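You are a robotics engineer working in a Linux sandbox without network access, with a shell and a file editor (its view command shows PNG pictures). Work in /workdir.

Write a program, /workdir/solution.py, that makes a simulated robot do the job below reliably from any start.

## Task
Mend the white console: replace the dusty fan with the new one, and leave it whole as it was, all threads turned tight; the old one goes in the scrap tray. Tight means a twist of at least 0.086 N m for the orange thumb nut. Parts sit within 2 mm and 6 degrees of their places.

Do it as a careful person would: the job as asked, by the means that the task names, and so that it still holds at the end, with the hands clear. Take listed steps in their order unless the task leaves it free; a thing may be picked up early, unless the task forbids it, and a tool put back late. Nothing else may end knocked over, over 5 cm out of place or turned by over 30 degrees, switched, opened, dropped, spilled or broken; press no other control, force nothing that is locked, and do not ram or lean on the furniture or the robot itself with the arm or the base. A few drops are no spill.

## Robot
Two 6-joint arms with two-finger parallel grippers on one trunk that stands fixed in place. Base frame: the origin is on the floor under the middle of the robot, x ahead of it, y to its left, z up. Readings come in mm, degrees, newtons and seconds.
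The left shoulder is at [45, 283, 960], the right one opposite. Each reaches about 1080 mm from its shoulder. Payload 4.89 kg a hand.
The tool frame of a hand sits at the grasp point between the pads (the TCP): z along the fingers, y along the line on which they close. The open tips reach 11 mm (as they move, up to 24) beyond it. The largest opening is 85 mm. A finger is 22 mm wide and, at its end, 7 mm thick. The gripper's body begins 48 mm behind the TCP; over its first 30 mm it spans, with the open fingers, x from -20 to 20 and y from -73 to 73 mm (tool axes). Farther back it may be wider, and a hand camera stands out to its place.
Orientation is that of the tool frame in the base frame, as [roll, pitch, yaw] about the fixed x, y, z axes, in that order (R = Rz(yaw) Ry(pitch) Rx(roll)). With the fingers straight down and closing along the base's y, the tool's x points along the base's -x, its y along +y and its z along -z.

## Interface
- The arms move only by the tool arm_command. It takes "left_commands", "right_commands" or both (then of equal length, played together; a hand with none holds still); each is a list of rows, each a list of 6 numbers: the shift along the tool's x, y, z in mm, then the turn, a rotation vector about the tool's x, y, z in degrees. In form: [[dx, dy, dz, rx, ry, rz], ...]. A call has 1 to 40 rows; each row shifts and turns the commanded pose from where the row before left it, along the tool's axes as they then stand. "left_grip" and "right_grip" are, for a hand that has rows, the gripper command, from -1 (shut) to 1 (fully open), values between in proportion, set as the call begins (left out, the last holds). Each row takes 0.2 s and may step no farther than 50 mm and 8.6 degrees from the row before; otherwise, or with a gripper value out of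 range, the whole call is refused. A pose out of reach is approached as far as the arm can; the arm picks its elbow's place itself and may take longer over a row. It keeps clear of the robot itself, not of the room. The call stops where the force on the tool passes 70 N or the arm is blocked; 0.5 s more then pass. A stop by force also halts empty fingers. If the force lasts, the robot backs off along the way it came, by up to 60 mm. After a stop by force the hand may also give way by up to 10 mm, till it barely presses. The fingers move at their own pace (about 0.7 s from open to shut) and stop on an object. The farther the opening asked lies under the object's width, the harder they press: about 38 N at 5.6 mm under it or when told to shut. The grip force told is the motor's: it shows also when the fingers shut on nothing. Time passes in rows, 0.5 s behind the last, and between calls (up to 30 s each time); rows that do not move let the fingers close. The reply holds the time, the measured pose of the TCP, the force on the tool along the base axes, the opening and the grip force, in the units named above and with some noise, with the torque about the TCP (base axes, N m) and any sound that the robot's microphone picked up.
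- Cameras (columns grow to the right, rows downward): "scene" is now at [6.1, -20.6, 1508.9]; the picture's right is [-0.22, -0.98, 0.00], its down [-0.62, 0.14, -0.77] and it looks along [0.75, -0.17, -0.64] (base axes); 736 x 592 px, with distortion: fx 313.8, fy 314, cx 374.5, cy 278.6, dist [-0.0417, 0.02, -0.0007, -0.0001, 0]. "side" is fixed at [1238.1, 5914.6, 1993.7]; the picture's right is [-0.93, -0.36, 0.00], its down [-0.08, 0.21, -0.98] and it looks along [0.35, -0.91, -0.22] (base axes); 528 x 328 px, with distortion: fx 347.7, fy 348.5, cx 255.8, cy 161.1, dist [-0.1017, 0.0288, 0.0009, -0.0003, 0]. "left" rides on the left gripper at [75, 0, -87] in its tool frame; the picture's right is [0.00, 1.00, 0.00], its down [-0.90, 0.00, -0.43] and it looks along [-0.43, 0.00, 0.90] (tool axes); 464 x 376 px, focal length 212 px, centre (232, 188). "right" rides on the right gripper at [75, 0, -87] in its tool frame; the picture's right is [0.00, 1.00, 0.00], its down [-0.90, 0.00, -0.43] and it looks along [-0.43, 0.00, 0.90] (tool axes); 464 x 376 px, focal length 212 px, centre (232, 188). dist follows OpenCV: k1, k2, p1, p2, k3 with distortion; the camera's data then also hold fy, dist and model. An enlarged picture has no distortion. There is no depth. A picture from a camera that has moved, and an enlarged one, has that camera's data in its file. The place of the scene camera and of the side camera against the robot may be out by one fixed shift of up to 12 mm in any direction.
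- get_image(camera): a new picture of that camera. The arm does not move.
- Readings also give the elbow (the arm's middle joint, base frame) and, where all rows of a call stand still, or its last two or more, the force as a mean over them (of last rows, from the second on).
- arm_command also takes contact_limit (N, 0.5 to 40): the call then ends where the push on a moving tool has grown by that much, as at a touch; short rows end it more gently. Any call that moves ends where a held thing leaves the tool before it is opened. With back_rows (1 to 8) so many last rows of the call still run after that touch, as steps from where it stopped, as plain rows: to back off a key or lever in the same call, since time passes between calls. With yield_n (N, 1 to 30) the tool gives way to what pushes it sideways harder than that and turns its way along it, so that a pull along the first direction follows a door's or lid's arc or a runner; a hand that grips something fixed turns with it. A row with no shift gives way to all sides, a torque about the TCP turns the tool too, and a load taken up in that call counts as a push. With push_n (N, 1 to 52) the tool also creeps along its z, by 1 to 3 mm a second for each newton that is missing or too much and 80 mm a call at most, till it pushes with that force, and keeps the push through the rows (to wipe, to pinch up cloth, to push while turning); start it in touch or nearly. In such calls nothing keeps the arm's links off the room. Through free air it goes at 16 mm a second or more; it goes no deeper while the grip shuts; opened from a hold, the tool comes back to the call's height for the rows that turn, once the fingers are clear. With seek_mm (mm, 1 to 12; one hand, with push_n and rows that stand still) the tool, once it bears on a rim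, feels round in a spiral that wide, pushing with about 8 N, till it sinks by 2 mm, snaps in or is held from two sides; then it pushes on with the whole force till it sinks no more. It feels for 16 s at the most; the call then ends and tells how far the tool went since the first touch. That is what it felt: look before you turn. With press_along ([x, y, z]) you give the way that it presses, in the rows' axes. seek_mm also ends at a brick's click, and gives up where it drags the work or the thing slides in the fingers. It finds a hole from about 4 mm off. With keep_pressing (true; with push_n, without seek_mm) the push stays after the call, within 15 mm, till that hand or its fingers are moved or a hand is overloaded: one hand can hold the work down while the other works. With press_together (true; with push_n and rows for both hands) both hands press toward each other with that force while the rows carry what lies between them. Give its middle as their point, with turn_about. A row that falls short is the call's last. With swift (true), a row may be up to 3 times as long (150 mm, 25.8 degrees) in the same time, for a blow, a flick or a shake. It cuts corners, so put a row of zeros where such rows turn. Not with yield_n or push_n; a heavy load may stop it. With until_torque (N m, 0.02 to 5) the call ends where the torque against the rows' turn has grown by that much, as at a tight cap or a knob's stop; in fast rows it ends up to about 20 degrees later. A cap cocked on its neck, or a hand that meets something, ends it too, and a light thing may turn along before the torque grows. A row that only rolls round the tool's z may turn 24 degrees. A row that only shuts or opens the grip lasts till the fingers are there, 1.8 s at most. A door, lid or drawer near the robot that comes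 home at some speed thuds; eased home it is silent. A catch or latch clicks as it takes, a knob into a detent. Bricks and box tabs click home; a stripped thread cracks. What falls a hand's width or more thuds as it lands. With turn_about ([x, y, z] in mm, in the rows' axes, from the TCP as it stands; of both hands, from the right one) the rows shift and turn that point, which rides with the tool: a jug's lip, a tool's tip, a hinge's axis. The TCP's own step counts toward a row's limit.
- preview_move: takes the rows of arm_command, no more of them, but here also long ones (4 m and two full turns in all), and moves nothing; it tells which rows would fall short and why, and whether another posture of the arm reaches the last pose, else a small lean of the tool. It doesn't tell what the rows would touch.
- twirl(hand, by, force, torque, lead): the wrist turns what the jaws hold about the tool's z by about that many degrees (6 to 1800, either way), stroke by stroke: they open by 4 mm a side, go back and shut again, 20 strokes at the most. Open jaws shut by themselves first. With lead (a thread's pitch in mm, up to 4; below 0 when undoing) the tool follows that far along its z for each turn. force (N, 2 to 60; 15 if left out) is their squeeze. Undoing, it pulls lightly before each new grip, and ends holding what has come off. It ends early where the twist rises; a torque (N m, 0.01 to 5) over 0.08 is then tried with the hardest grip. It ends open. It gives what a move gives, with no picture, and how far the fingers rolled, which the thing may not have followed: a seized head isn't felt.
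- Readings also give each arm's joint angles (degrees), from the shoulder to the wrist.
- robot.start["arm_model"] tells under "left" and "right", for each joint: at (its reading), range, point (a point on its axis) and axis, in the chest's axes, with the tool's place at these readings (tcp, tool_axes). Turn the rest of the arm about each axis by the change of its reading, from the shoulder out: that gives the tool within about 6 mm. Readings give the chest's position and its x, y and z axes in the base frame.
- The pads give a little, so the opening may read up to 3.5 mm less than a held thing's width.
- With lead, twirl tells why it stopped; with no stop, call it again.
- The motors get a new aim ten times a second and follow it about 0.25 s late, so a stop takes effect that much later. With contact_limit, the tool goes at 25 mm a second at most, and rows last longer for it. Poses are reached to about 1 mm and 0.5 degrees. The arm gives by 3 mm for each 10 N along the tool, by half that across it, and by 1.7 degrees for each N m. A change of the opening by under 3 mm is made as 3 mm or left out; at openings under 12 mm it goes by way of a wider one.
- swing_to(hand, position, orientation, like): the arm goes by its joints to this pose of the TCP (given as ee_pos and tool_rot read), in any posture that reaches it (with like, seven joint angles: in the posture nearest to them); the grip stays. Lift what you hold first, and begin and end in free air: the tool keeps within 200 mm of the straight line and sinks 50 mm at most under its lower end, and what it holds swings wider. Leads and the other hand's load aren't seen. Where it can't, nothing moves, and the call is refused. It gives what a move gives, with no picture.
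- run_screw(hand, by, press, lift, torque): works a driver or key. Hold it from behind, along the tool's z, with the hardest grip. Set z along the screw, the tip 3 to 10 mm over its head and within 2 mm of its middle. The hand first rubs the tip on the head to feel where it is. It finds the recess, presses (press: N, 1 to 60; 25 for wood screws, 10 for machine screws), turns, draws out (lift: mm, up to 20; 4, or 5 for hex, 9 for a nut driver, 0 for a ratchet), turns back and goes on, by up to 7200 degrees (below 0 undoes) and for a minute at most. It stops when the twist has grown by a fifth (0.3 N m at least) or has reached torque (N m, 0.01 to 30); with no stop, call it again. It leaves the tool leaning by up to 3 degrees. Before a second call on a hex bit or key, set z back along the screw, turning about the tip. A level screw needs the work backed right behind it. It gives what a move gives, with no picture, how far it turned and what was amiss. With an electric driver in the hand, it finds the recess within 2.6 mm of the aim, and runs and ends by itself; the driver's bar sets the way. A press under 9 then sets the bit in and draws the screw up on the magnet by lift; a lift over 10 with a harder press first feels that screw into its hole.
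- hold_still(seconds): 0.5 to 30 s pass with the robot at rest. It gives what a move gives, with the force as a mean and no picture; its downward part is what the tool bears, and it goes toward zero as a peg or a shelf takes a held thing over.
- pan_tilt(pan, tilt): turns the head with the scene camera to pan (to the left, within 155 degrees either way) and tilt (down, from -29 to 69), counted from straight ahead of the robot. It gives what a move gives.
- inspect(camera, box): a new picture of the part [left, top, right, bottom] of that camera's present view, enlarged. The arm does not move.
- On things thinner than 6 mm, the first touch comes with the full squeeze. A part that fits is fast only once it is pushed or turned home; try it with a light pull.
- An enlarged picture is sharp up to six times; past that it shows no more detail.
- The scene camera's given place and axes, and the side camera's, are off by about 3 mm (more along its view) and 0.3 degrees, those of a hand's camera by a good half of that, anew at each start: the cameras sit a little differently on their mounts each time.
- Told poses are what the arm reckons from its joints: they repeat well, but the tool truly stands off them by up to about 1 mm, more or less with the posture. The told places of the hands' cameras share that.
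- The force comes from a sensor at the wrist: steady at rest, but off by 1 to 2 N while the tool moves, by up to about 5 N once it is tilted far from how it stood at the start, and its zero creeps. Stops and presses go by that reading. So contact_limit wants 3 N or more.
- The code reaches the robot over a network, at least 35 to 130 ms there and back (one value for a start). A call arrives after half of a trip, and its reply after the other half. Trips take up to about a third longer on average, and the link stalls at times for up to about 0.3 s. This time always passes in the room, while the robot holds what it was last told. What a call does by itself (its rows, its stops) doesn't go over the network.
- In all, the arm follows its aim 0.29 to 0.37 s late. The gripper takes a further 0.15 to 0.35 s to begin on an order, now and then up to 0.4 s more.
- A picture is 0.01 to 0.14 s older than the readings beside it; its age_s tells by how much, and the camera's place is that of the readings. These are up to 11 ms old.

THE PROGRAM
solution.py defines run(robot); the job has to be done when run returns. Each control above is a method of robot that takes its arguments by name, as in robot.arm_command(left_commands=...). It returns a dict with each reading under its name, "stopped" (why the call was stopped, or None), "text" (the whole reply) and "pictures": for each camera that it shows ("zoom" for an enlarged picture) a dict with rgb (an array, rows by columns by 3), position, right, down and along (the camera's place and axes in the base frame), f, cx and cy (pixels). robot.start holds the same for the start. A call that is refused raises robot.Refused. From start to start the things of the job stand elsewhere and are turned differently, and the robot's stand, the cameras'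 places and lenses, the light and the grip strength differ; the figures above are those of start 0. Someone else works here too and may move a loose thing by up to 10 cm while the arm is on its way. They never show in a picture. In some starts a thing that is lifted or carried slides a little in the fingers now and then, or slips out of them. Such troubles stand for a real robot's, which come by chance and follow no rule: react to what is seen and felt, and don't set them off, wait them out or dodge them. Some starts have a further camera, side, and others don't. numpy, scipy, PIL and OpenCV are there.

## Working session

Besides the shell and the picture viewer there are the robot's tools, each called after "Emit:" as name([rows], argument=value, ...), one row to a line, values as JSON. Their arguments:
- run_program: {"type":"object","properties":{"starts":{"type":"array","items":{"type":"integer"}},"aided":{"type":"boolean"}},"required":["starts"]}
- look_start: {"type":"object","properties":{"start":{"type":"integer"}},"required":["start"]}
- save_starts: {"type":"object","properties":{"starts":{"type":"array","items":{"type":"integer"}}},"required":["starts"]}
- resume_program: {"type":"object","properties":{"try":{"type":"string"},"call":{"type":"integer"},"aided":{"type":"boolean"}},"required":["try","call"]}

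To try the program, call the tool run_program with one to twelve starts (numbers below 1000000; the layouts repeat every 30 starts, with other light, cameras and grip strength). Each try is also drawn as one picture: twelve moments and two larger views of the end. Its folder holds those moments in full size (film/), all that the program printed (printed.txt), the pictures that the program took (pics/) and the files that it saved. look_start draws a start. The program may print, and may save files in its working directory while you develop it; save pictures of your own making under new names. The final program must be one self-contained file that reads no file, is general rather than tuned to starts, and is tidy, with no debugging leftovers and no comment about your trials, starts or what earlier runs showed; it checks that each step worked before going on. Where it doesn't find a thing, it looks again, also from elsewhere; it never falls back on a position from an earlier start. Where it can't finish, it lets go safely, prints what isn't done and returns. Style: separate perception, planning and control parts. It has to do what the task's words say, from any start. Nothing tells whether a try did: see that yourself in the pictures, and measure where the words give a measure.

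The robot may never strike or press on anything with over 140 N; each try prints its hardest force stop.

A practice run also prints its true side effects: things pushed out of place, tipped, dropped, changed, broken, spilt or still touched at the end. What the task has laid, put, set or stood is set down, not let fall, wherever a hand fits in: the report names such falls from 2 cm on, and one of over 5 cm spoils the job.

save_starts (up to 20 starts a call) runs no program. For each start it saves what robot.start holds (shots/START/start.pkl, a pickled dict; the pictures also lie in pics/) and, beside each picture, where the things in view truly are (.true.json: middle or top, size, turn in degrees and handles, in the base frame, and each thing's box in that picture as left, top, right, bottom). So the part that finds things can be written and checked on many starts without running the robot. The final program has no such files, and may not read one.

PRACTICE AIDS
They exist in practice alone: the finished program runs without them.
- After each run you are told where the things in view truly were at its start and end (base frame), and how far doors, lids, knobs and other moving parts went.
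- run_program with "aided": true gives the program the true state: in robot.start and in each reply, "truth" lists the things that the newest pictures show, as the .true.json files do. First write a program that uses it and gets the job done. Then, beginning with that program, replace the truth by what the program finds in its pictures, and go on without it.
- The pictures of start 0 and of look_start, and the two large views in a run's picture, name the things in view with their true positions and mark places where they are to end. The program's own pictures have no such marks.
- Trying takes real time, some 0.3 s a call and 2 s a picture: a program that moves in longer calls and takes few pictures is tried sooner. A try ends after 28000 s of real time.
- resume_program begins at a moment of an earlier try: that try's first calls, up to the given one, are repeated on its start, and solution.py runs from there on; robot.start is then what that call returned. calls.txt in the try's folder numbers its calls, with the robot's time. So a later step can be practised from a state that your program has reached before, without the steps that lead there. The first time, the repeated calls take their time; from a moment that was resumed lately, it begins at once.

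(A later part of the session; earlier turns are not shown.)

Emit:
run_program(starts=[0,1,5,7,10,13], aided=true)

```text
start 0: the program ran to its end; ended at 152 s after 82 calls; force stops 0; side effects: none; picture: runs/020_start0/film.png
truly, at the start (base frame, mm): new fan middle [489.0, -18.0, 757.0], turned -169.0 degrees; fan hatch middle [711.0, -110.0, 821.0], turned -45.0 degrees; scrap top [626.0, 110.0, 754.0], turned -45.0 degrees; yellow small plug middle [534.0, 252.0, 749.0], turned 135.0 degrees; blue flat plug middle [512.0, 285.0, 749.0], turned 135.0 degrees; purple small plug middle [478.0, 304.0, 749.0], turned 135.0 degrees; scrap tray middle [626.0, 110.0, 762.0], turned -45.0 degrees; red flat plug middle [457.0, 337.0, 749.0], turned 135.0 degrees; yellow lead middle [633.0, 352.0, 747.0]; blue lead middle [614.0, 386.0, 747.0]; purple lead middle [578.0, 404.0, 747.0]; green small plug middle [423.0, 357.0, 749.0], turned 135.0 degrees; lead mat middle [582.0, 408.0, 742.0], turned -45.0 degrees; red lead middle [559.0, 438.0, 747.0]; white console middle [711.0, -110.0, 784.0], turned -45.0 degrees; green lead middle [523.0, 457.0, 747.0]
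truly, at the end (base frame, mm): new fan middle [489.0, -18.0, 757.0], turned -169.0 degrees; fan guard middle [711.0, -110.0, 796.0], turned -45.0 degrees; dust filter middle [577.0, 14.0, 797.0], turned -75.0 degrees; orange thumb nut middle [675.0, -110.0, 798.0], turned -45.0 degrees; orange thumb nut middle [746.0, -110.0, 798.0], turned -45.0 degrees; fan hatch middle [867.0, -317.0, 759.0], turned -45.0 degrees; dusty fan middle [711.0, -110.0, 783.0], turned -45.0 degrees; scrap top [626.0, 110.0, 754.0], turned -45.0 degrees; white console middle [711.0, -110.0, 784.0], turned -45.0 degrees; console work board middle [732.0, -88.0, 749.0], turned -45.0 degrees; scrap tray middle [626.0, 110.0, 762.0], turned -45.0 degrees; console leaflet middle [942.0, 198.0, 873.0], turned -48.0 degrees
Setback: the dust filter slipped out of the fingers.
Stopped: the dust filter is not to be seen. Not done: take out the dust filter; take out the first nut; take out the second nut; take out the guard; put the dusty fan in the scrap tray; fit the new fan; fit the guard; fit the second nut; fit the first nut; fit the dust filter; fit the hatch; check the work.
time 151.9 calls 82 views 25

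start 1: the program ran to its end; ended at 788 s after 474 calls; force stops 0; side effects: none; picture: runs/020_start1/film.png
truly, at the start (base frame, mm): new fan middle [520.0, 100.0, 757.0], turned -12.0 degrees; fan hatch middle [781.0, -39.0, 821.0], turned -45.0 degrees; scrap top [697.0, 180.0, 754.0], turned -45.0 degrees; white console middle [781.0, -39.0, 784.0], turned -45.0 degrees; yellow small plug middle [604.0, 323.0, 749.0], turned 135.0 degrees; blue flat plug middle [583.0, 355.0, 749.0], turned 135.0 degrees; purple small plug middle [549.0, 375.0, 749.0], turned 135.0 degrees; console work board middle [803.0, -18.0, 749.0], turned -45.0 degrees; red flat plug middle [528.0, 408.0, 749.0], turned 135.0 degrees; scrap tray middle [697.0, 180.0, 762.0], turned -45.0 degrees; green small plug middle [494.0, 428.0, 749.0], turned 135.0 degrees
truly, at the end (base frame, mm): new fan middle [782.0, -40.0, 783.0], turned -45.0 degrees; fan hatch middle [781.0, -40.0, 821.0], turned -45.0 degrees; dusty fan middle [694.0, 182.0, 761.0], turned -45.0 degrees; scrap top [697.0, 180.0, 754.0], turned -45.0 degrees; white console middle [781.0, -40.0, 784.0], turned -45.0 degrees; console work board middle [803.0, -18.0, 749.0], turned -45.0 degrees; scrap tray middle [697.0, 180.0, 762.0], turned -45.0 degrees; console leaflet middle [1046.0, 231.0, 873.0], turned -29.0 degrees
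Setback: the fingers did not get hold of the guard.
Setback: the guard slipped out of the fingers.
Setback: the second nut is off the middle of the fingers.
Setback: the first nut is off the middle of the fingers.
Setback: the first nut is off the middle of the fingers.
Setback: the first nut is off the middle of the fingers.
Setback: the first nut is off the middle of the fingers.
Setback: the dust filter slipped out of the fingers.
time 788.2 calls 474 views 87

start 5: the program ran to its end; ended at 278 s after 164 calls; force stops 0; side effects: gc nut1 is still touched; picture: runs/020_start5/film.png
truly, at the start (base frame, mm): new fan middle [354.0, -213.0, 757.0], turned -120.0 degrees; fan hatch middle [425.0, -480.0, 821.0], turned -90.0 degrees; scrap top [520.0, -265.0, 754.0], turned -90.0 degrees; white console middle [425.0, -480.0, 784.0], turned -90.0 degrees; yellow small plug middle [556.0, -99.0, 749.0], turned 90.0 degrees; blue flat plug middle [564.0, -61.0, 749.0], turned 90.0 degrees; purple small plug middle [553.0, -23.0, 749.0], turned 90.0 degrees; red flat plug middle [561.0, 15.0, 749.0], turned 90.0 degrees; green small plug middle [552.0, 53.0, 749.0], turned 90.0 degrees; console work board middle [455.0, -480.0, 749.0], turned -90.0 degrees; scrap tray middle [520.0, -265.0, 762.0], turned -90.0 degrees; console leaflet middle [782.0, -436.0, 873.0], turned -96.0 degrees; purple lead middle [694.0, -23.0, 747.0]; yellow lead middle [697.0, -99.0, 747.0]; blue lead middle [707.0, -61.0, 747.0]; lead mat middle [700.0, -23.0, 742.0], turned -90.0 degrees
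truly, at the end (base frame, mm): new fan middle [354.0, -213.0, 757.0], turned -120.0 degrees; fan guard middle [425.0, -480.0, 796.0], turned -90.0 degrees; dust filter middle [441.0, -56.0, 747.0], turned -90.0 degrees; orange thumb nut middle [342.0, -319.0, 755.0], turned -113.0 degrees; orange thumb nut middle [264.0, -420.0, 845.0], turned -113.0 degrees; fan hatch middle [305.0, -52.0, 749.0], turned -90.0 degrees; dusty fan middle [425.0, -480.0, 783.0], turned -90.0 degrees; scrap top [520.0, -265.0, 754.0], turned -90.0 degrees; white console middle [425.0, -480.0, 784.0], turned -90.0 degrees; console work board middle [455.0, -480.0, 749.0], turned -90.0 degrees; scrap tray middle [520.0, -265.0, 762.0], turned -90.0 degrees; yellow small plug middle [556.0, -99.0, 749.0], turned 90.0 degrees
Setback: the arm did not get to where it was sent.
Setback: the arm did not get to where it was sent.
Setback: the arm did not get to where it was sent.
Setback: the arm did not get to where it was sent.
Setback: the arm did not get to where it was sent.
Setback: the arm did not get to where it was sent.
Setback: the arm did not get to where it was sent.
Stopped: the arm did not get to where it was sent. Not done: take out the second nut; take out the guard; put the dusty fan in the scrap tray; fit the new fan; fit the guard; fit the second nut; fit the first nut; fit the dust filter; fit the hatch; check the work.
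Setback: the arm did not get to where it was sent.
Setback: the arm did not get to where it was sent.
Setback: the arm did not get to where it was sent.
Setback: the arm did not get to where it was sent.
Setback: the arm did not get to where it was sent.
Setback: the arm did not get to where it was sent.
Setback: the arm did not get to where it was sent.
The hand is not clear: the arm did not get to where it was sent.
time 278.0 calls 164 views 28

start 7: the program ran to its end; ended at 788 s after 474 calls; force stops 5, the hardest at 76 N; side effects: none; picture: runs/020_start7/film.png
truly, at the start (base frame, mm): new fan middle [548.0, 128.0, 757.0], turned 46.0 degrees; fan hatch middle [817.0, -4.0, 821.0], turned -45.0 degrees; scrap top [732.0, 216.0, 754.0], turned -45.0 degrees; yellow small plug middle [640.0, 358.0, 749.0], turned 135.0 degrees; blue flat plug middle [618.0, 391.0, 749.0], turned 135.0 degrees; purple small plug middle [584.0, 410.0, 749.0], turned 135.0 degrees; red flat plug middle [563.0, 443.0, 749.0], turned 135.0 degrees; scrap tray middle [732.0, 216.0, 762.0], turned -45.0 degrees; green small plug middle [529.0, 463.0, 749.0], turned 135.0 degrees; yellow lead middle [739.0, 458.0, 747.0]; blue lead middle [720.0, 492.0, 747.0]; purple lead middle [684.0, 510.0, 747.0]; lead mat middle [688.0, 514.0, 742.0], turned -45.0 degrees; red lead middle [665.0, 544.0, 747.0]; green lead middle [629.0, 563.0, 747.0]; white console middle [817.0, -4.0, 784.0], turned -45.0 degrees
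truly, at the end (base frame, mm): new fan middle [817.0, -4.0, 783.0], turned 45.0 degrees; dust filter middle [818.0, -4.0, 807.0], turned -45.0 degrees; fan hatch middle [437.0, 208.0, 749.0], turned -45.0 degrees; dusty fan middle [731.0, 216.0, 761.0], turned -135.0 degrees; scrap top [732.0, 216.0, 754.0], turned -45.0 degrees; white console middle [817.0, -4.0, 784.0], turned -45.0 degrees; console work board middle [838.0, 18.0, 749.0], turned -45.0 degrees; scrap tray middle [732.0, 216.0, 762.0], turned -45.0 degrees; console leaflet middle [1012.0, 252.0, 873.0], turned -40.0 degrees
Setback: the fingers did not get hold of the guard.
Setback: the second nut is off the middle of the fingers.
Setback: the first nut is not to be made out in the fingers.
Setback: the dust filter slipped out of the fingers.
Setback: the arm did not get to where it was sent.
Setback: the arm did not get to where it was sent.
Setback: the arm did not get to where it was sent.
Setback: the arm did not get to where it was sent.
Setback: the arm did not get to where it was sent.
Setback: the arm did not get to where it was sent.
Stopped: the arm did not get to where it was sent. Not done: fit the dust filter; fit the hatch; check the work.
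Setback: the arm did not get to where it was sent.
time 787.9 calls 474 views 69

start 10: the program ran to its end; ended at 906 s after 570 calls; force stops 0; side effects: none; picture: runs/020_start10/film.png
truly, at the start (base frame, mm): new fan middle [509.0, 61.0, 757.0], turned 16.0 degrees; fan hatch middle [746.0, -4.0, 821.0], turned -45.0 degrees; scrap top [661.0, 216.0, 754.0], turned -45.0 degrees; yellow small plug middle [569.0, 358.0, 749.0], turned 135.0 degrees; scrap tray middle [661.0, 216.0, 762.0], turned -45.0 degrees; blue flat plug middle [548.0, 391.0, 749.0], turned 135.0 degrees; white console middle [746.0, -4.0, 784.0], turned -45.0 degrees; purple small plug middle [513.0, 410.0, 749.0], turned 135.0 degrees; yellow lead middle [669.0, 458.0, 747.0]; red flat plug middle [493.0, 443.0, 749.0], turned 135.0 degrees; blue lead middle [649.0, 492.0, 747.0]; purple lead middle [613.0, 510.0, 747.0]; lead mat middle [617.0, 514.0, 742.0], turned -45.0 degrees; green small plug middle [459.0, 463.0, 749.0], turned 135.0 degrees; console work board middle [767.0, 18.0, 749.0], turned -45.0 degrees; red lead middle [594.0, 544.0, 747.0]
truly, at the end (base frame, mm): new fan middle [746.0, -4.0, 783.0], turned -45.0 degrees; fan hatch middle [746.0, -4.0, 821.0], turned -45.0 degrees; dusty fan middle [658.0, 218.0, 761.0], turned -45.0 degrees; scrap top [661.0, 216.0, 754.0], turned -45.0 degrees; white console middle [746.0, -4.0, 784.0], turned -45.0 degrees; console work board middle [767.0, 18.0, 749.0], turned -45.0 degrees; scrap tray middle [661.0, 216.0, 762.0], turned -45.0 degrees; console leaflet middle [977.0, 276.0, 873.0], turned -54.0 degrees; green lead middle [559.0, 563.0, 747.0]; green small plug middle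 [459.0, 463.0, 749.0], turned 135.0 degrees
Setback: the second nut is not to be made out in the fingers.
Setback: the second nut is not to be made out in the fingers.
Setback: the second nut is off the middle of the fingers.
Setback: the second nut is off the middle of the fingers.
Setback: the second nut is off the middle of the fingers.
Setback: the dust filter does not go into its seat.
Setback: the dust filter does not go into its seat.
Setback: the dust filter slipped out of the fingers.
Setback: the dust filter does not go into its seat.
Setback: the hatch slipped out of the fingers.
time 905.5 calls 570 views 93

start 13: the program ran to its end; ended at 656 s after 382 calls; force stops 0; side effects: none; picture: runs/020_start13/film.png
truly, at the start (base frame, mm): new fan middle [520.0, 134.0, 757.0], turned 48.0 degrees; fan hatch middle [746.0, -4.0, 821.0], turned -45.0 degrees; scrap top [661.0, 216.0, 754.0], turned -45.0 degrees; white console middle [746.0, -4.0, 784.0], turned -45.0 degrees; scrap tray middle [661.0, 216.0, 762.0], turned -45.0 degrees; yellow small plug middle [569.0, 358.0, 749.0], turned 135.0 degrees; blue flat plug middle [548.0, 391.0, 749.0], turned 135.0 degrees; console work board middle [767.0, 18.0, 749.0], turned -45.0 degrees; purple small plug middle [513.0, 410.0, 749.0], turned 135.0 degrees; red flat plug middle [493.0, 443.0, 749.0], turned 135.0 degrees; yellow lead middle [669.0, 458.0, 747.0]; green small plug middle [459.0, 463.0, 749.0], turned 135.0 degrees; blue lead middle [649.0, 492.0, 747.0]
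truly, at the end (base frame, mm): new fan middle [747.0, -4.0, 783.0], turned 45.0 degrees; fan hatch middle [747.0, -4.0, 821.0], turned -45.0 degrees; dusty fan middle [661.0, 217.0, 761.0], turned -45.0 degrees; scrap top [661.0, 216.0, 754.0], turned -45.0 degrees; white console middle [747.0, -4.0, 784.0], turned -45.0 degrees; console work board middle [767.0, 18.0, 749.0], turned -45.0 degrees; scrap tray middle [661.0, 216.0, 762.0], turned -45.0 degrees; console leaflet middle [1046.0, 167.0, 873.0], turned -38.0 degrees; green lead middle [559.0, 563.0, 747.0]; green small plug middle [459.0, 463.0, 749.0], turned 135.0 degrees
Setback: the second nut is off the middle of the fingers.
Setback: the second nut is off the middle of the fingers.
time 656.5 calls 382 views 66
```

```bash
cd /workdir; dev/lg 020_start0 | tail -60
```

```text
STEP 0 call 0
find_console  t0 #0
measure_console  t8 #4
    fit v2 CLOSED_CONSOLE [ 2.72 -1.08 -1.3 ] y0.00 t0.14 vs guess [ 2.72 -1.08  2.7   0.08 -0.11  0.  ] q [1.0, 1.0, 1.0, 0.89] seen 0.95 0.5s
    fit v3 CLOSED_CONSOLE [ 0.47 -0.37 -1.28] y0.02 t0.17 vs guess [ 0.47 -0.37  2.72 -0.05 -0.17  0.02] q [1.0, 1.0, 0.87, 0.87] seen 0.95 0.5s
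   console [ 711.46 -109.87  817.4 ] y-44.99 t0.12 cam [-0.5   1.65 -0.67  0.03  0.05  0.03] bal [1.06 1.05 1.08]
STEP 1 call 14
survey  t26 #14
    fit v4 FAN [-220.8   -90.43  -66.55] y-33.76 t2.85 vs guess [-54.93 -90.02  10.96   2.44  -1.74 -33.73] q [0.81, 0.81, 0.81, 0.6] seen 0.85 1.9s
    fit v4 TRAY [-215.12   94.84  -65.97] y-0.11 t1.04 vs guess [-49.26  95.24  11.58   1.04  -0.29  -0.11] q [1.0, 1.0, 0.53, 0.5] seen 1.00 0.7s
    [('hatch', '[256. -36. -68.] y-0.00 t0.00'), ('dust filter', '[-428.    8.  -78.] y-0.00 t0.00'), ('guard', '[-300.  -12.  -68.] y-0.00 t0.00'), ('first nut', '[-164.  -28.  -68.] y-0.00
STEP 2 call 21
take_out hatch t39 #21
take hatch t39 #21
    fit v7 CONSOLE [0.14 0.27 0.04] y0.03 t0.04 vs guess [ 0.14  0.27  0.04  0.01 -0.04  0.03] q [0.83] seen 0.96 0.1s
    fit v7 HATCH [ 0.14 -0.02 -5.78] y0.00 t0.28 vs guess [ 0.14 -0.02  0.22  0.02  0.28  0.  ] q [0.99, 0.26, 0.25] seen 0.91 0.1s
close_on hatch t42 #23
    held [-0.73  0.   -0.93  0.4   0.1   0.04]
lay_aside  t48 #28
measure_held  t50 #29
    fit v8 HATCH [254.9  -37.23  16.48] y0.03 t0.37 vs guess [-0.38  0.04 -0.45 -0.07  0.03 -0.04] q [0.93, 0.84, 0.8] seen 0.57 0.1s
    fit v8 HATCH [254.92 -37.23  16.52] y0.03 t0.30 vs guess [-0.09  0.04  2.6  -0.05  5.93 -0.03] q [0.94, 0.93, 0.93, 0.93] seen 0.57 0.5s
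    held [-1.11  0.04 -1.38  0.33  0.13  0.  ]
set_down  t50 #30
STEP 3 call 34
take_out dust filter t57 #34
take dust filter t57 #34
    fit v9 CONSOLE [-0.16 -0.31  0.06] y-0.03 t0.04 vs guess [-0.16 -0.31  0.06  0.01 -0.04 -0.03] q [0.96] seen 0.96 0.1s
    fit v9 FILTER [ -0.23   0.01 -17.26] y-0.02 t0.27 vs guess [-0.23  0.01  0.74 -0.14  0.24 -0.02] q [0.96, 0.25, 0.24] seen 1.00 0.1s
close_on dust filter t60 #37
    held [ 0.05  0.   -0.58  0.2  -0.4  -0.12]
lay_aside  t67 #42
!! lay_aside Mishap the dust filter slipped out of the fingers
!! take_out Mishap the dust filter slipped out of the fingers
take_out dust filter t69 #43
take dust filter t69 #43
find dust filter t69 #43
    fit v10 FILTER [-15.34  -2.99   4.3 ] y-89.81 t1.36 vs guess [245.15  -6.06  82.24  -0.58   1.16 -89.8 ] q [0.7, 0.64, 0.64, 0.6] seen 1.00 4.1s
    fit v11 FILTER [-4.02  6.13 -3.26] y-90.07 t0.85 vs guess [-9.08 11.38  2.73  0.06  0.86 -0.26] q [0.5, 0.41, 0.39, 0.35] seen 0.93 0.9s
    fit v12 FILTER [-181.36   -6.3   -21.87] y62.52 t11.82 vs guess [ -0.3    0.46  -4.53 -11.89  -1.68  -3.98] q [0.33, 0.33, 0.31, 0.29] seen 1.00 0.8s
    fit v13 FILTER [-10.79   3.45   2.34] y89.80 t3.34 vs guess [154.     3.94  80.3    2.16   2.72  89.76] q [0.58, 0.54, 0.53, 0.53] seen 1.00 3.7s
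    fit v14 FILTER [-8.16 -6.37  1.87] y89.99 t1.15 vs guess [-9.81 -2.66  7.84  0.9   0.28  0.19] q [0.44, 0.44, 0.44, 0.37] seen 0.94 0.9s
    fit v15 FILTER [-187.35   -6.55  -20.66] y-23.89 t9.28 vs guess [238.17  42.75  56.66   5.19  -8.01 -23.45] q [0.46, 0.39, 0.39, 0.38] seen 1.00 3.8s
    fit v16 FILTER [-177.38    1.01  -25.64] y-26.28 t11.35 vs guess [  6.07  10.96  -8.29 -10.79  -3.38  -2.72] q [0.3, 0.29, 0.29, 0.29] seen 1.00 0.8s
    fit v17 FILTER [236.15 -43.27 -17.78] y-0.35 t5.54 vs guess [ 10.71 -42.09  61.05  -5.33   1.23  -0.29] q [0.56, 0.5, 0.48, 0.47] seen 1.00 3.6s
    fit v18 FILTER [230.3  -49.89 -20.74] y-0.25 t13.07 vs guess [-5.8  -6.65 -1.92 13.09  0.09  0.09] q [0.39, 0.37, 0.36, 0.35] seen 1.00 0.8s
    fit v19 FILTER [263.68 -31.19 -73.39] y89.43 t0.61 vs guess [ 9.51 -4.41 -4.44 -0.36  0.56 -0.54] q [0.41, 0.36, 0.35, 0.34] seen 1.00 0.9s
    fit v20 FILTER [-187.24   -4.04  -20.61] y-27.82 t7.78 vs guess [109.39 -91.36  56.71   4.02  -6.99 -27.51] q [0.6, 0.55, 0.51, 0.51] seen 0.92 3.9s
    fit v21 FILTER [-180.07   -6.84  -20.55] y-25.55 t13.72 vs guess [  7.64   0.87  -3.2    9.21 -10.45   3.08] q [0.32, 0.31, 0.3, 0.29] seen 0.99 0.8s
    fit v22 FILTER [-185.     -2.84   -8.21] y63.54 t12.47 vs guess [-8.77 -8.78  9.11 -7.95 -9.88  5.55] q [0.24, 0.23, 0.22, 0.22] seen 0.93 0.9s
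    fit v23 FILTER [ -5.09  -2.52 -19.57] y90.13 t1.69 vs guess [ 29.36 117.72  58.41   1.49  -1.1   90.13] q [0.68, 0.67, 0.61, 0.6] seen 1.00 3.9s
    fit v24 FILTER [-0.04  6.02 -4.38] y-90.10 t0.48 vs guess [-5.69  5.59 13.62  0.34  0.48 -0.36] q [0.5, 0.46, 0.46, 0.44] seen 0.94 0.9s
    fit v25 FILTER [ -8.96  -5.54 -17.78] y-89.89 t0.71 vs guess [-5.98 -3.2   0.18  0.53 -0.61 -0.23] q [0.48, 0.46, 0.44, 0.42] seen 1.00 0.9s
!! find Unfinished the dust filter is not to be seen
!! take Unfinished the dust filter is not to be seen
!! take_out Unfinished the dust filter is not to be seen
let_go  t149 #81
```

View /workdir/runs/020_start0/film.png

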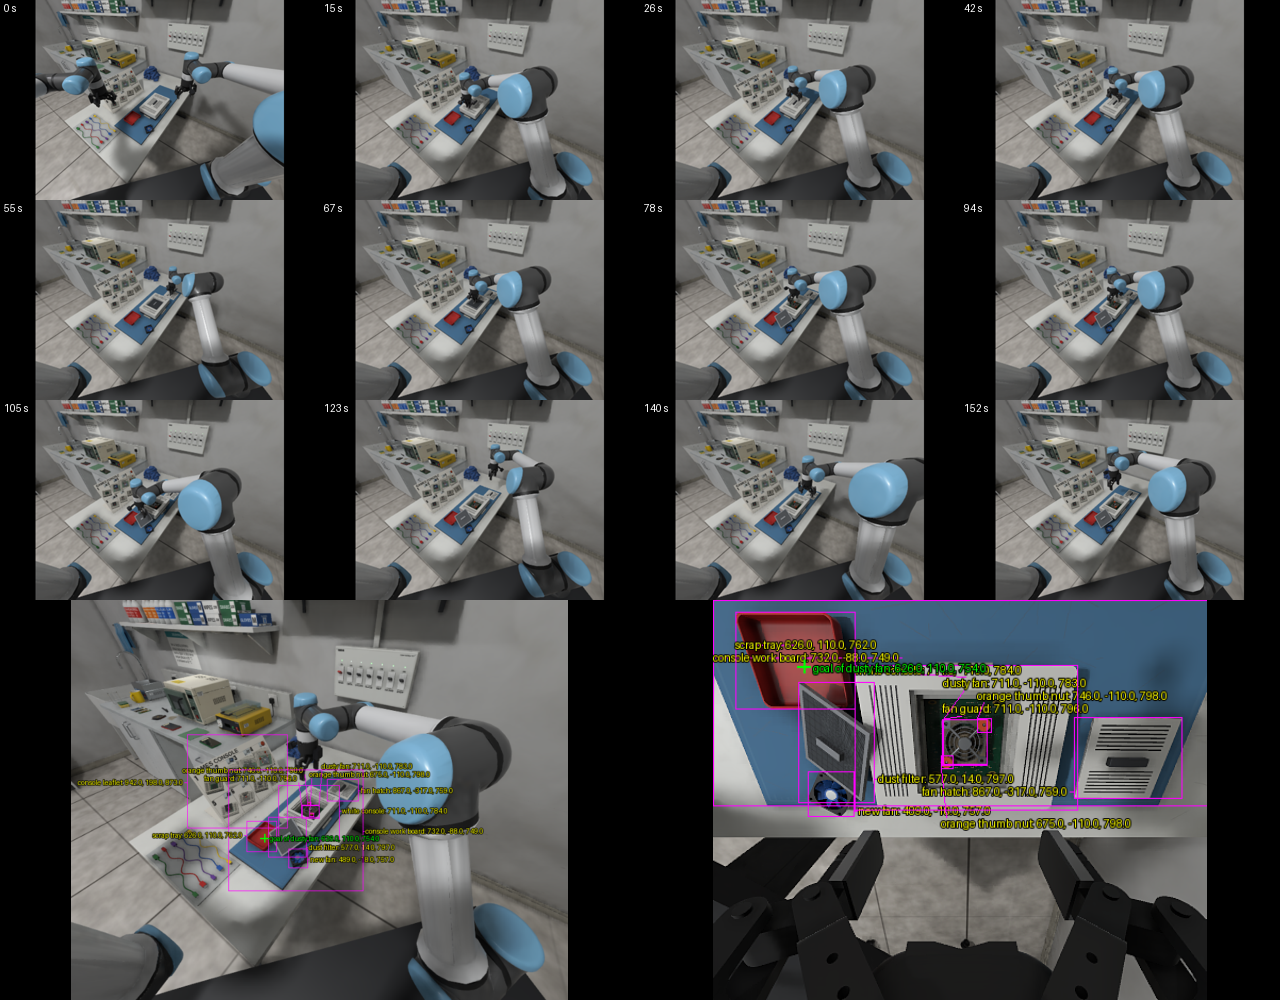

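```bash
cd /workdir && for s in 0 1 7 10; do echo "=== $s"; sed -e "s/ right joints allow[^]]*\]//; s/ left joints allow[^]]*\]//" runs/020_start$s/log.txt | grep -v "view [0-9]\|    fit" | awk '/^!! .*slipped/ && !d {for(i=1;i<=7;i++) print b[(n+i-1)%7]; print; print "--"; d=1; next} /^!!/ {next} {d=0; b[n%7]=$0; n++}' | cut -c1-260; done
```

```text
=== 0
  #41 t66  n4 {'_limit': 20} [ 0.81 -0.01 28.89] y0.10 t0.65 j60 F [-0.5, -1.0, -0.4] Tz 0.0 w 11.9 37.9 
      TRUE dust filter [-0.22 -0.38 -3.51] y-0.00 t0.21 tilt 0 {}
  #42 t67  n1 {} [ 0.39 -0.5  49.59] y0.10 t0.65 j60 F [0.2, -0.3, -0.2] Tz 0.0 w 11.9 37.6 
      TRUE dust filter [-0.15 -0.37 17.49] y-0.00 t0.21 tilt 0 {}
lay_aside  t67 #42
  #43 t69  n9 {} [-225.17    3.48   50.21] y0.10 t0.16 j77 F [-0.3, -0.3, -1.2] Tz 0.01 w 0.0 29.0 stopped in row 5 the held thing left the tool
      TRUE dust filter [-175.06    1.74  -53.88] y-21.00 t0.21 tilt 26 {}
!! lay_aside Mishap the dust filter slipped out of the fingers
--
=== 1
  #182 t332  n2 {'_limit': 20} [-237.46  -70.2   -37.13] y-1.06 t0.24 j80 F [0.2, 0.1, -0.9] Tz -0.01 w 17.6 44.8 
      TRUE fan guard [-237.38  -70.04  -64.73] y-1.06 t0.11 tilt 0 {}
  #183 t333  n2 {} [-237.48  -70.6    50.37] y-1.16 t0.24 j80 F [0.1, 0.2, -1.0] Tz 0.01 w 17.6 44.8 
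      TRUE fan guard [-237.4   -71.29   22.27] y-1.06 t0.11 tilt 0 {}
lower_into_seat guard t333 #183
  #184 t334  n6 {} [-49.97 -15.58  50.72] y-0.06 t0.16 j66 F [-0.1, 0.2, -0.5] Tz 0.01 w 0.0 34.7 stopped in row 5 the held thing left the tool
      TRUE fan guard [-124.21  -20.54    0.21] y43.94 t0.11 tilt 0 {}
!! lower_into_seat Mishap the guard slipped out of the fingers
--
  #416 t706  n2 {'_limit': 20} [-420.78   15.35  -41.54] y0.24 t0.19 j93 F [0.9, 1.0, -0.7] Tz 0.0 w 12.0 45.0 
      TRUE dust filter [-419.69   15.92  -73.94] y0.04 t0.13 tilt 0 {}
  #417 t707  n2 {} [-420.92   16.46   50.65] y0.24 t0.05 j93 F [0.4, 1.4, -0.5] Tz 0.01 w 12.0 44.6 
      TRUE dust filter [-419.76   16.11   18.06] y0.04 t0.13 tilt 0 {}
lower_into_seat dust filter t707 #417
  #418 t708  n9 {} [-151.72    6.51   49.98] y0.34 t0.27 j73 F [0.6, 0.2, -0.5] Tz 0.02 w 0.0 36.7 stopped in row 6 the held thing left the tool
      TRUE dust filter [-218.16    6.87  -67.77] y1.04 t0.13 tilt 13 {}
!! lower_into_seat Mishap the dust filter slipped out of the fingers
--
=== 7
      TRUE dust filter [ 1.12  0.99 13.52] y0.11 t0.15 tilt 0 {}
measure_held  t735 #437
    held [-1.72 -3.15  0.65  0.24  0.41 -0.06]
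  #438 t736  n1 {} [ 2.01  3.25 30.83] y0.11 t0.31 j65 F [-1.2, -1.4, 5.7] Tz 0.04 w 12.0 40.2 
      TRUE dust filter [ 1.59  3.27 -6.47] y0.11 t0.14 tilt 0 {}
  #439 t738  n3 {} [ 1.09  3.18 28.13] y-0.19 t0.58 j65 F [-0.3, -0.1, 0.3] Tz 0.02 w 0.0 29.0 stopped in row 3 the held thing left the tool
      TRUE dust filter [ -1.25   0.41 -17.46] y0.11 t0.14 tilt 0 {}
!! lower_into_seat Mishap the dust filter slipped out of the fingers
--
=== 10
  #475 t769  n6 {} [259.42 -29.42  50.26] y0.08 t0.24 j50 F [1.0, 1.0, -0.2] Tz 0.02 w 12.0 41.9 
      TRUE dust filter [260.89 -29.1   12.96] y0.18 t0.09 tilt 4 {}
measure_held  t769 #475
    held [ 6.92  0.02  0.13  0.13  0.03 -0.09]
set_down  t769 #476
  #477 t771  n3 {} [252.22 -30.46  -6.95] y0.08 t0.46 j51 F [0.9, 0.8, 0.1] Tz 0.01 w 0.0 31.3 stopped in row 3 the held thing left the tool
      TRUE dust filter [253.23 -31.19 -67.05] y0.18 t0.09 tilt 0 {}
!! set_down Mishap the dust filter slipped out of the fingers
--
  #541 t863  n5 {'_limit': 6} [-436.59  -10.73  -46.82] y0.18 t0.46 j98 F [0.6, 1.4, 0.2] Tz 0.02 w 24.8 0.1 
  #542 t864  n1 {'t_grip': -1.0} [-436.59  -10.73  -46.72] y0.18 t0.46 j98 F [1.0, 1.4, 0.3] Tz 0.02 w 14.0 42.1 
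    held [-0.33  0.   -0.19 -0.4  -0.1  -0.4 ]
  #543 t865  n2 {'_limit': 20} [-436.59  -11.02  -43.12] y0.18 t0.46 j98 F [0.2, 1.1, -0.8] Tz 0.02 w 14.0 42.3 
      TRUE fan hatch [-436.71  -10.43  -73.82] y0.18 t0.07 tilt 0 {}
  #544 t867  n2 {} [-436.59  -10.61   50.78] y0.18 t0.46 j98 F [0.1, 1.3, -0.2] Tz 0.02 w 0.0 33.8 stopped in row 2 the held thing left the tool
      TRUE fan hatch [-437.41   -9.72  -77.82] y0.18 t0.07 tilt 0 {}
!! take Mishap the hatch slipped out of the fingers
--
```

```bash
cd /workdir && dev/full 020_start13 'STEP 10' 'screw_on' 200 | cut -c1-200 | head -120
```

```text
STEP 10 call 191
put_in second nut t328 #191
take second nut t328 #191
find second nut t328 #191
  #192 t330  n3 {'t_grip': 1.0} [-100.72  -36.91   50.02] y0.35 t0.20 j72 F [0.3, 0.4, -1.3] Tz -0.03 w 85.1 0.1 
  #194 t331  n2 {'t_grip': 1.0} [-175.54  -35.99   50.22] y-0.15 t0.40 j79 F [1.0, 0.7, -0.6] Tz -0.01 w 85.1 0.0 
    fit v36 NUT [-170.44  -34.62  -77.83] y-0.01 t0.13 vs guess [ 5.68  1.28  0.    0.    0.   -0.01] q [0.41, 0.39, 0.12] seen 0.57 0.0s
    fit v37 NUT [-172.15  -35.15  -77.83] y0.10 t0.13 vs guess [ 3.96  0.75  0.   -0.   -0.    0.1 ] q [0.34, 0.28, 0.1] seen 0.77 0.0s
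    fit v36 NUT [-176.09  -34.84  -67.82] y-0.00 t0.13 vs guess [ 0.02  1.08  0.    0.   -0.   -0.  ] q [0.83, 0.48, 0.44] seen 0.57 0.0s
    fit v37 NUT [-176.38  -35.16  -67.83] y0.00 t0.13 vs guess [-0.28  0.75 -0.   -0.    0.    0.  ] q [0.94, 0.33, 0.12] seen 0.77 0.0s
    fit v36 NUT [-176.09  -34.91  -63.83] y2.79 t0.13 vs guess [ 0.01  1.01 -0.    0.   -0.    2.79] q [0.94, 0.94, 0.42] seen 0.57 0.0s
    fit v37 NUT [-177.89  -35.21  -63.82] y10.49 t0.13 vs guess [-1.79  0.71 -0.    0.    0.   10.49] q [0.95, 0.94, 0.34] seen 0.78 0.0s
close_on second nut t331 #195
  #196 t333  n2 {'t_grip': -0.36} [-176.77  -35.43  -28.48] y-0.15 t0.08 j79 F [-0.1, 0.3, -0.4] Tz 0.0 w 27.6 0.1 
  #197 t334  n3 {} [-176.7   -35.22  -28.38] y-0.05 t0.08 j79 F [-0.5, 1.0, -0.1] Tz -0.02 w 27.6 0.1 
  #198 t335  n4 {'_limit': 6} [-176.58  -34.91  -42.18] y-0.05 t0.08 j79 F [0.1, 1.1, -0.3] Tz 0.0 w 27.6 0.0 
  #199 t337  n1 {'t_grip': -1.0} [-176.58  -34.91  -42.18] y-0.05 t0.08 j79 F [0.1, 0.9, -0.6] Tz 0.01 w 16.0 35.0 
      TRUE orange thumb nut [-175.84  -34.8   -66.38] y-47.95 t0.13 tilt 1 {}
    held [ 0.23  0.   -0.05  0.1  -0.    0.05]
  #200 t338  n2 {'_limit': 20} [-176.58  -34.77  -38.98] y-0.05 t0.13 j79 F [-0.1, 0.3, -0.2] Tz -0.01 w 16.0 35.0 
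      TRUE orange thumb nut [-175.83  -34.8   -63.38] y-47.95 t0.13 tilt 1 {}
  #201 t339  n2 {} [-176.53  -35.42   50.72] y-0.05 t0.08 j79 F [0.2, 0.5, -1.8] Tz -0.03 w 16.0 34.8 
      TRUE orange thumb nut [-175.71  -34.96   26.62] y-47.95 t0.13 tilt 1 {}
lower_into_seat second nut t339 #201
  #202 t340  n5 {} [25.16 25.92 50.06] y-0.05 t0.08 j66 F [-0.3, 0.8, -1.0] Tz -0.02 w 16.0 34.9 
      TRUE orange thumb nut [25.05 26.03 25.46] y-47.95 t0.13 tilt 1 {}
      TRUE orange thumb nut [26.47 26.03 25.45] y-47.95 t0.13 tilt 1 {}
measure_held  t340 #203
    fit v39 NUT [26.74 26.1  23.7 ] y1.22 t0.12 vs guess [ 0.92  0.35 -0.   -0.   -0.    1.27] q [0.77, 0.29, 0.27] seen 0.72 0.0s
    held [ 1.15  0.36 -0.05  0.1  -0.    0.32]
    fit v38 CONSOLE [ 0.9   0.44 -0.07] y-0.01 t0.04 vs guess [ 0.9   0.44 -0.07 -0.    0.04 -0.01] q [0.95] seen 0.37 0.1s
!! lower_into_seat Mishap the second nut is off the middle of the fingers
!! put_in Mishap the second nut is off the middle of the fingers
put_in second nut t340 #204
lay_aside  t340 #204
  #205 t342  n5 {} [-177.09  -37.54   50.17] y-0.13 t0.11 j79 F [-0.5, 0.3, -0.5] Tz -0.02 w 16.0 34.7 
      TRUE orange thumb nut [-176.61  -36.85   25.57] y-47.93 t0.11 tilt 1 {}
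measure_held  t342 #205
      TRUE orange thumb nut [-177.32  -37.56   25.57] y-47.93 t0.11 tilt 1 {}
    fit v40 NUT [-176.25  -37.53   24.61] y0.23 t0.15 vs guess [ 0.02 -0.01  0.   -0.   -0.    0.  ] q [0.85, 0.27, 0.27] seen 0.72 0.0s
    held [ 1.17  0.35 -0.04  0.09 -0.    0.32]
set_down  t342 #206
  #207 t344  n2 {} [-179.04  -36.79  -11.83] y-0.03 t0.10 j79 F [-0.4, 0.6, -0.5] Tz -0.03 w 16.0 35.1 
      TRUE orange thumb nut [-178.78  -36.04  -36.43] y-47.93 t0.11 tilt 1 {}
  #208 t346  n12 {'_limit': 4.0} [-178.15  -36.38  -43.03] y-0.03 t0.20 j79 F [-0.7, 0.3, 0.2] Tz -0.01 w 16.0 34.9 stopped in row 10 touch
      TRUE orange thumb nut [-177.39  -35.98  -67.43] y-47.93 t0.11 tilt 1 {}
  #209 t347  n1 {'t_grip': -0.36} [-178.15  -36.38  -43.03] y-0.03 t0.20 j79 F [-0.3, 0.2, -0.1] Tz -0.01 w 26.8 0.1 
      TRUE orange thumb nut [-177.39  -35.98  -67.43] y-47.93 t0.11 tilt 0 {}
  #210 t348  n1 {} [-178.2   -37.35  -13.43] y-0.03 t0.20 j79 F [-0.4, 0.0, -0.9] Tz 0.02 w 26.8 0.0 
take second nut t348 #210
find second nut t348 #210
  #211 t349  n2 {} [-178.36  -36.83   50.57] y-0.03 t0.10 j79 F [-0.4, 0.3, -0.9] Tz -0.02 w 26.8 0.1 
  #212 t351  n2 {'t_grip': 1.0} [-102.07  -35.96   49.52] y-0.03 t0.24 j73 F [-0.5, 0.9, -0.8] Tz 0.0 w 85.1 0.1 
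  #214 t352  n2 {'t_grip': 1.0} [-176.88  -36.9    50.37] y-0.14 t0.34 j79 F [0.8, -0.1, -0.9] Tz -0.02 w 85.1 0.1 
    fit v41 NUT [-172.05  -36.23  -77.95] y-0.00 t0.11 vs guess [ 4.95 -0.13  0.    0.    0.   -0.  ] q [0.38, 0.09, 0.06] seen 0.57 0.0s
    fit v42 NUT [-173.78  -36.43  -77.94] y-0.07 t0.11 vs guess [ 3.22 -0.34  0.   -0.   -0.   -0.07] q [0.37, 0.29, 0.07] seen 0.77 0.0s
    fit v41 NUT [-177.72  -36.45  -67.94] y0.00 t0.11 vs guess [-0.73 -0.33 -0.    0.   -0.    0.  ] q [0.83, 0.83, 0.38] seen 0.57 0.0s
    fit v42 NUT [-178.03  -36.4   -67.94] y-0.11 t0.11 vs guess [-1.04 -0.29  0.   -0.    0.   -0.11] q [0.92, 0.92, 0.32] seen 0.77 0.0s
    fit v41 NUT [-177.72  -36.46  -63.94] y-7.90 t0.11 vs guess [-0.73 -0.33 -0.    0.   -0.   -7.9 ] q [0.95, 0.91, 0.34] seen 0.57 0.0s
    fit v42 NUT [-179.54  -36.45  -63.94] y-4.46 t0.11 vs guess [-2.55 -0.32 -0.   -0.    0.   -4.46] q [0.94, 0.93, 0.31] seen 0.77 0.0s
close_on second nut t352 #215
  #216 t354  n2 {'t_grip': -0.36} [-177.85  -36.26  -28.73] y-0.13 t0.04 j79 F [-0.1, 0.4, -1.0] Tz 0.01 w 27.2 0.0 
  #217 t355  n4 {'_limit': 6} [-178.01  -36.09  -42.53] y-0.13 t0.04 j79 F [-0.2, 0.2, -0.2] Tz 0.0 w 27.2 0.1 
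  #218 t357  n1 {'t_grip': -1.0} [-177.94  -36.02  -42.53] y-0.13 t0.04 j79 F [0.0, 0.1, -0.3] Tz 0.01 w 16.0 34.6 
      TRUE orange thumb nut [-177.39  -35.98  -65.43] y-48.93 t0.11 tilt 2 {}
    held [-0.08  0.    0.19  0.1  -0.    0.14]
  #219 t358  n2 {'_limit': 20} [-177.79  -36.03  -38.03] y-0.13 t0.04 j79 F [-0.2, 0.7, -0.6] Tz -0.01 w 16.0 34.8 
      TRUE orange thumb nut [-177.38  -35.99  -61.43] y-48.93 t0.11 tilt 2 {}
  #220 t359  n2 {} [-177.87  -37.04   49.07] y-0.13 t0.10 j79 F [0.0, 0.5, -1.1] Tz -0.02 w 16.0 34.8 
      TRUE orange thumb nut [-178.03  -36.86   25.57] y-48.93 t0.11 tilt 2 {}
lower_into_seat second nut t359 #220
  #221 t360  n5 {} [24.71 26.69 50.24] y-0.03 t0.10 j66 F [-0.1, 0.4, -0.6] Tz -0.01 w 16.0 34.9 
      TRUE orange thumb nut [24.84 26.31 26.54] y-48.93 t0.11 tilt 2 {}
      TRUE orange thumb nut [25.55 27.01 26.54] y-48.93 t0.11 tilt 2 {}
measure_held  t360 #222
    fit v44 NUT [26.86 26.88 24.16] y2.83 t0.07 vs guess [ 1.65  0.45  0.   -0.   -0.    2.78] q [0.74, 0.27, 0.26] seen 0.71 0.0s
    held [ 1.58  0.46  0.19  0.1  -0.   -0.09]
    fit v43 CONSOLE [-0.25 -0.15 -0.1 ] y-0.02 t0.02 vs guess [-0.25 -0.15 -0.1   0.02 -0.   -0.02] q [1.0] seen 0.37 0.1s
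!! lower_into_seat Mishap the second nut is off the middle of the fingers
!! put_in Mishap the second nut is off the middle of the fingers
put_in second nut t360 #223
lay_aside  t360 #223
  #224 t362  n5 {} [-176.68  -37.84   49.88] y-0.12 t0.06 j79 F [0.2, -0.3, -1.1] Tz -0.01 w 16.0 34.6 
      TRUE orange thumb nut [-177.05  -37.45   26.69] y-48.92 t0.09 tilt 2 {}
measure_held  t362 #224
    fit v45 NUT [-175.24  -37.74   24.2 ] y-3.33 t0.08 vs guess [ 0.01  0.01  0.   -0.   -0.   -3.15] q [0.66, 0.28, 0.21] seen 0.71 0.0s
    held [ 1.59  0.47  0.19  0.1  -0.   -0.24]
set_down  t362 #225
  #226 t363  n2 {} [-178.71  -36.34  -11.71] y0.48 t0.04 j78 F [-0.4, 0.0, -1.0] Tz -0.01 w 16.0 34.8 
      TRUE orange thumb nut [-178.52  -35.95  -35.31] y-47.92 t0.09 tilt 2 {}
  #227 t366  n12 {'_limit': 4.0} [-178.59  -35.87  -43.31] y0.38 t0.04 j78 F [0.1, 0.3, 0.3] Tz 0.0 w 16.0 34.6 stopped in row 11 touch
      TRUE orange thumb nut [-178.54  -35.9   -66.31] y-47.92 t0.09 tilt 2 {}
  #228 t367  n1 {'t_grip': -0.36} [-178.52  -35.8   -43.31] y0.38 t0.04 j78 F [0.2, 0.6, -0.8] Tz -0.01 w 26.8 0.1 
      TRUE orange thumb nut [-178.54  -35.9   -67.31] y-47.92 t0.09 tilt 0 {}
  #229 t368  n1 {} [-178.57  -35.63  -13.71] y0.38 t0.04 j78 F [-0.1, 0.2, -0.8] Tz -0.03 w 26.8 0.0 
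take second nut t368 #229
find second nut t368 #229
  #230 t369  n2 {} [-178.66  -37.28   50.69] y0.38 t0.04 j78 F [0.2, 0.6, -1.1] Tz 0.0 w 26.8 0.0 
  #231 t371  n2 {'t_grip': 1.0} [-101.59  -34.62   49.83] y-0.02 t0.16 j73 F [0.1, 0.8, -0.7] Tz -0.02 w 85.1 0.0 
  #233 t372  n2 {'t_grip': 1.0} [-177.18  -36.36   49.79] y-0.02 t0.10 j79 F [0.5, -0.1, -1.0] Tz -0.03 w 85.1 0.1 
    fit v46 NUT [-172.77  -35.5   -77.92] y-0.03 t0.09 vs guess [ 4.26 -0.12  0.    0.   -0.   -0.03] q [0.39, 0.38, 0.06] seen 0.57 0.0s
    fit v47 NUT [-173.    -35.58  -77.92] y0.00 t0.09 vs guess [ 4.04 -0.2   0.    0.    0.    0.  ] q [0.36, 0.29, 0.09] seen 0.77 0.0s
    fit v46 NUT [-178.46  -35.63  -67.92] y0.00 t0.09 vs guess [-1.44 -0.23 -0.    0.   -0.    0.  ] q [0.84, 0.84, 0.36] seen 0.57 0.0s
    fit v47 NUT [-178.7   -35.74  -67.92] y-0.67 t0.10 vs guess [-1.68 -0.34  0.    0.    0.   -0.67] q [0.92, 0.33, 0.15] seen 0.77 0.0s
    fit v46 NUT [-178.44  -35.63  -63.92] y-8.03 t0.09 vs guess [-1.42 -0.23 -0.    0.   -0.   -8.03] q [0.97, 0.92, 0.31] seen 0.57 0.0s
    fit v47 NUT [-180.2   -35.77  -63.92] y-1.74 t0.10 vs guess [-3.18 -0.37 -0.    0.    0.   -1.74] q [0.93, 0.31, 0.15] seen 0.77 0.0s
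close_on second nut t372 #234
  #235 t374  n2 {'t_grip': -0.36} [-178.65  -34.97  -28.61] y-0.02 t0.23 j79 F [0.7, -0.1, -0.6] Tz 0.0 w 27.2 0.0 
  #236 t375  n3 {} [-178.65  -35.11  -28.11] y0.38 t0.23 j78 F [0.2, 0.7, -0.1] Tz 0.0 w 27.2 0.1 
  #237 t376  n3 {} [-178.72  -35.61  -28.51] y-0.12 t0.32 j79 F [-0.4, -0.1, -0.9] Tz -0.02 w 27.2 0.1 
  #238 t378  n4 {'_limit': 6} [-179.02  -35.73  -42.41] y-0.12 t0.32 j79 F [0.2, 0.6, -0.8] Tz 0.01 w 27.2 0.0 
  #239 t379  n1 {'t_grip': -1.0} [-179.02  -35.73  -42.41] y-0.12 t0.32 j79 F [-0.2, 0.2, -0.4] Tz 0.01 w 16.0 35.1 
      TRUE orange thumb nut [-177.83  -35.2   -67.31] y-49.92 t0.09 tilt 0 {}
    held [ 0.38  0.    0.09 -0.2  -0.1   0.12]
  #240 t380  n2 {'_limit': 20} [-178.73  -36.16  -38.01] y-0.12 t0.32 j79 F [-0.2, 0.0, -0.8] Tz -0.01 w 16.0 34.6 
      TRUE orange thumb nut [-177.83  -35.2   -63.31] y-49.92 t0.09 tilt 0 {}
  #241 t381  n2 {} [-178.59  -35.93   49.39] y-0.22 t0.23 j79 F [0.1, 0.5, -1.4] Tz -0.03 w 16.0 35.0 
      TRUE orange thumb nut [-177.76  -35.33   24.69] y-49.92 t0.09 tilt 0 {}
lower_into_seat second nut t381 #241
  #242 t383  n5 {} [24.75 26.37 51.03] y-0.12 t0.32 j66 F [0.5, 0.9, -0.8] Tz -0.03 w 16.0 34.5 
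```

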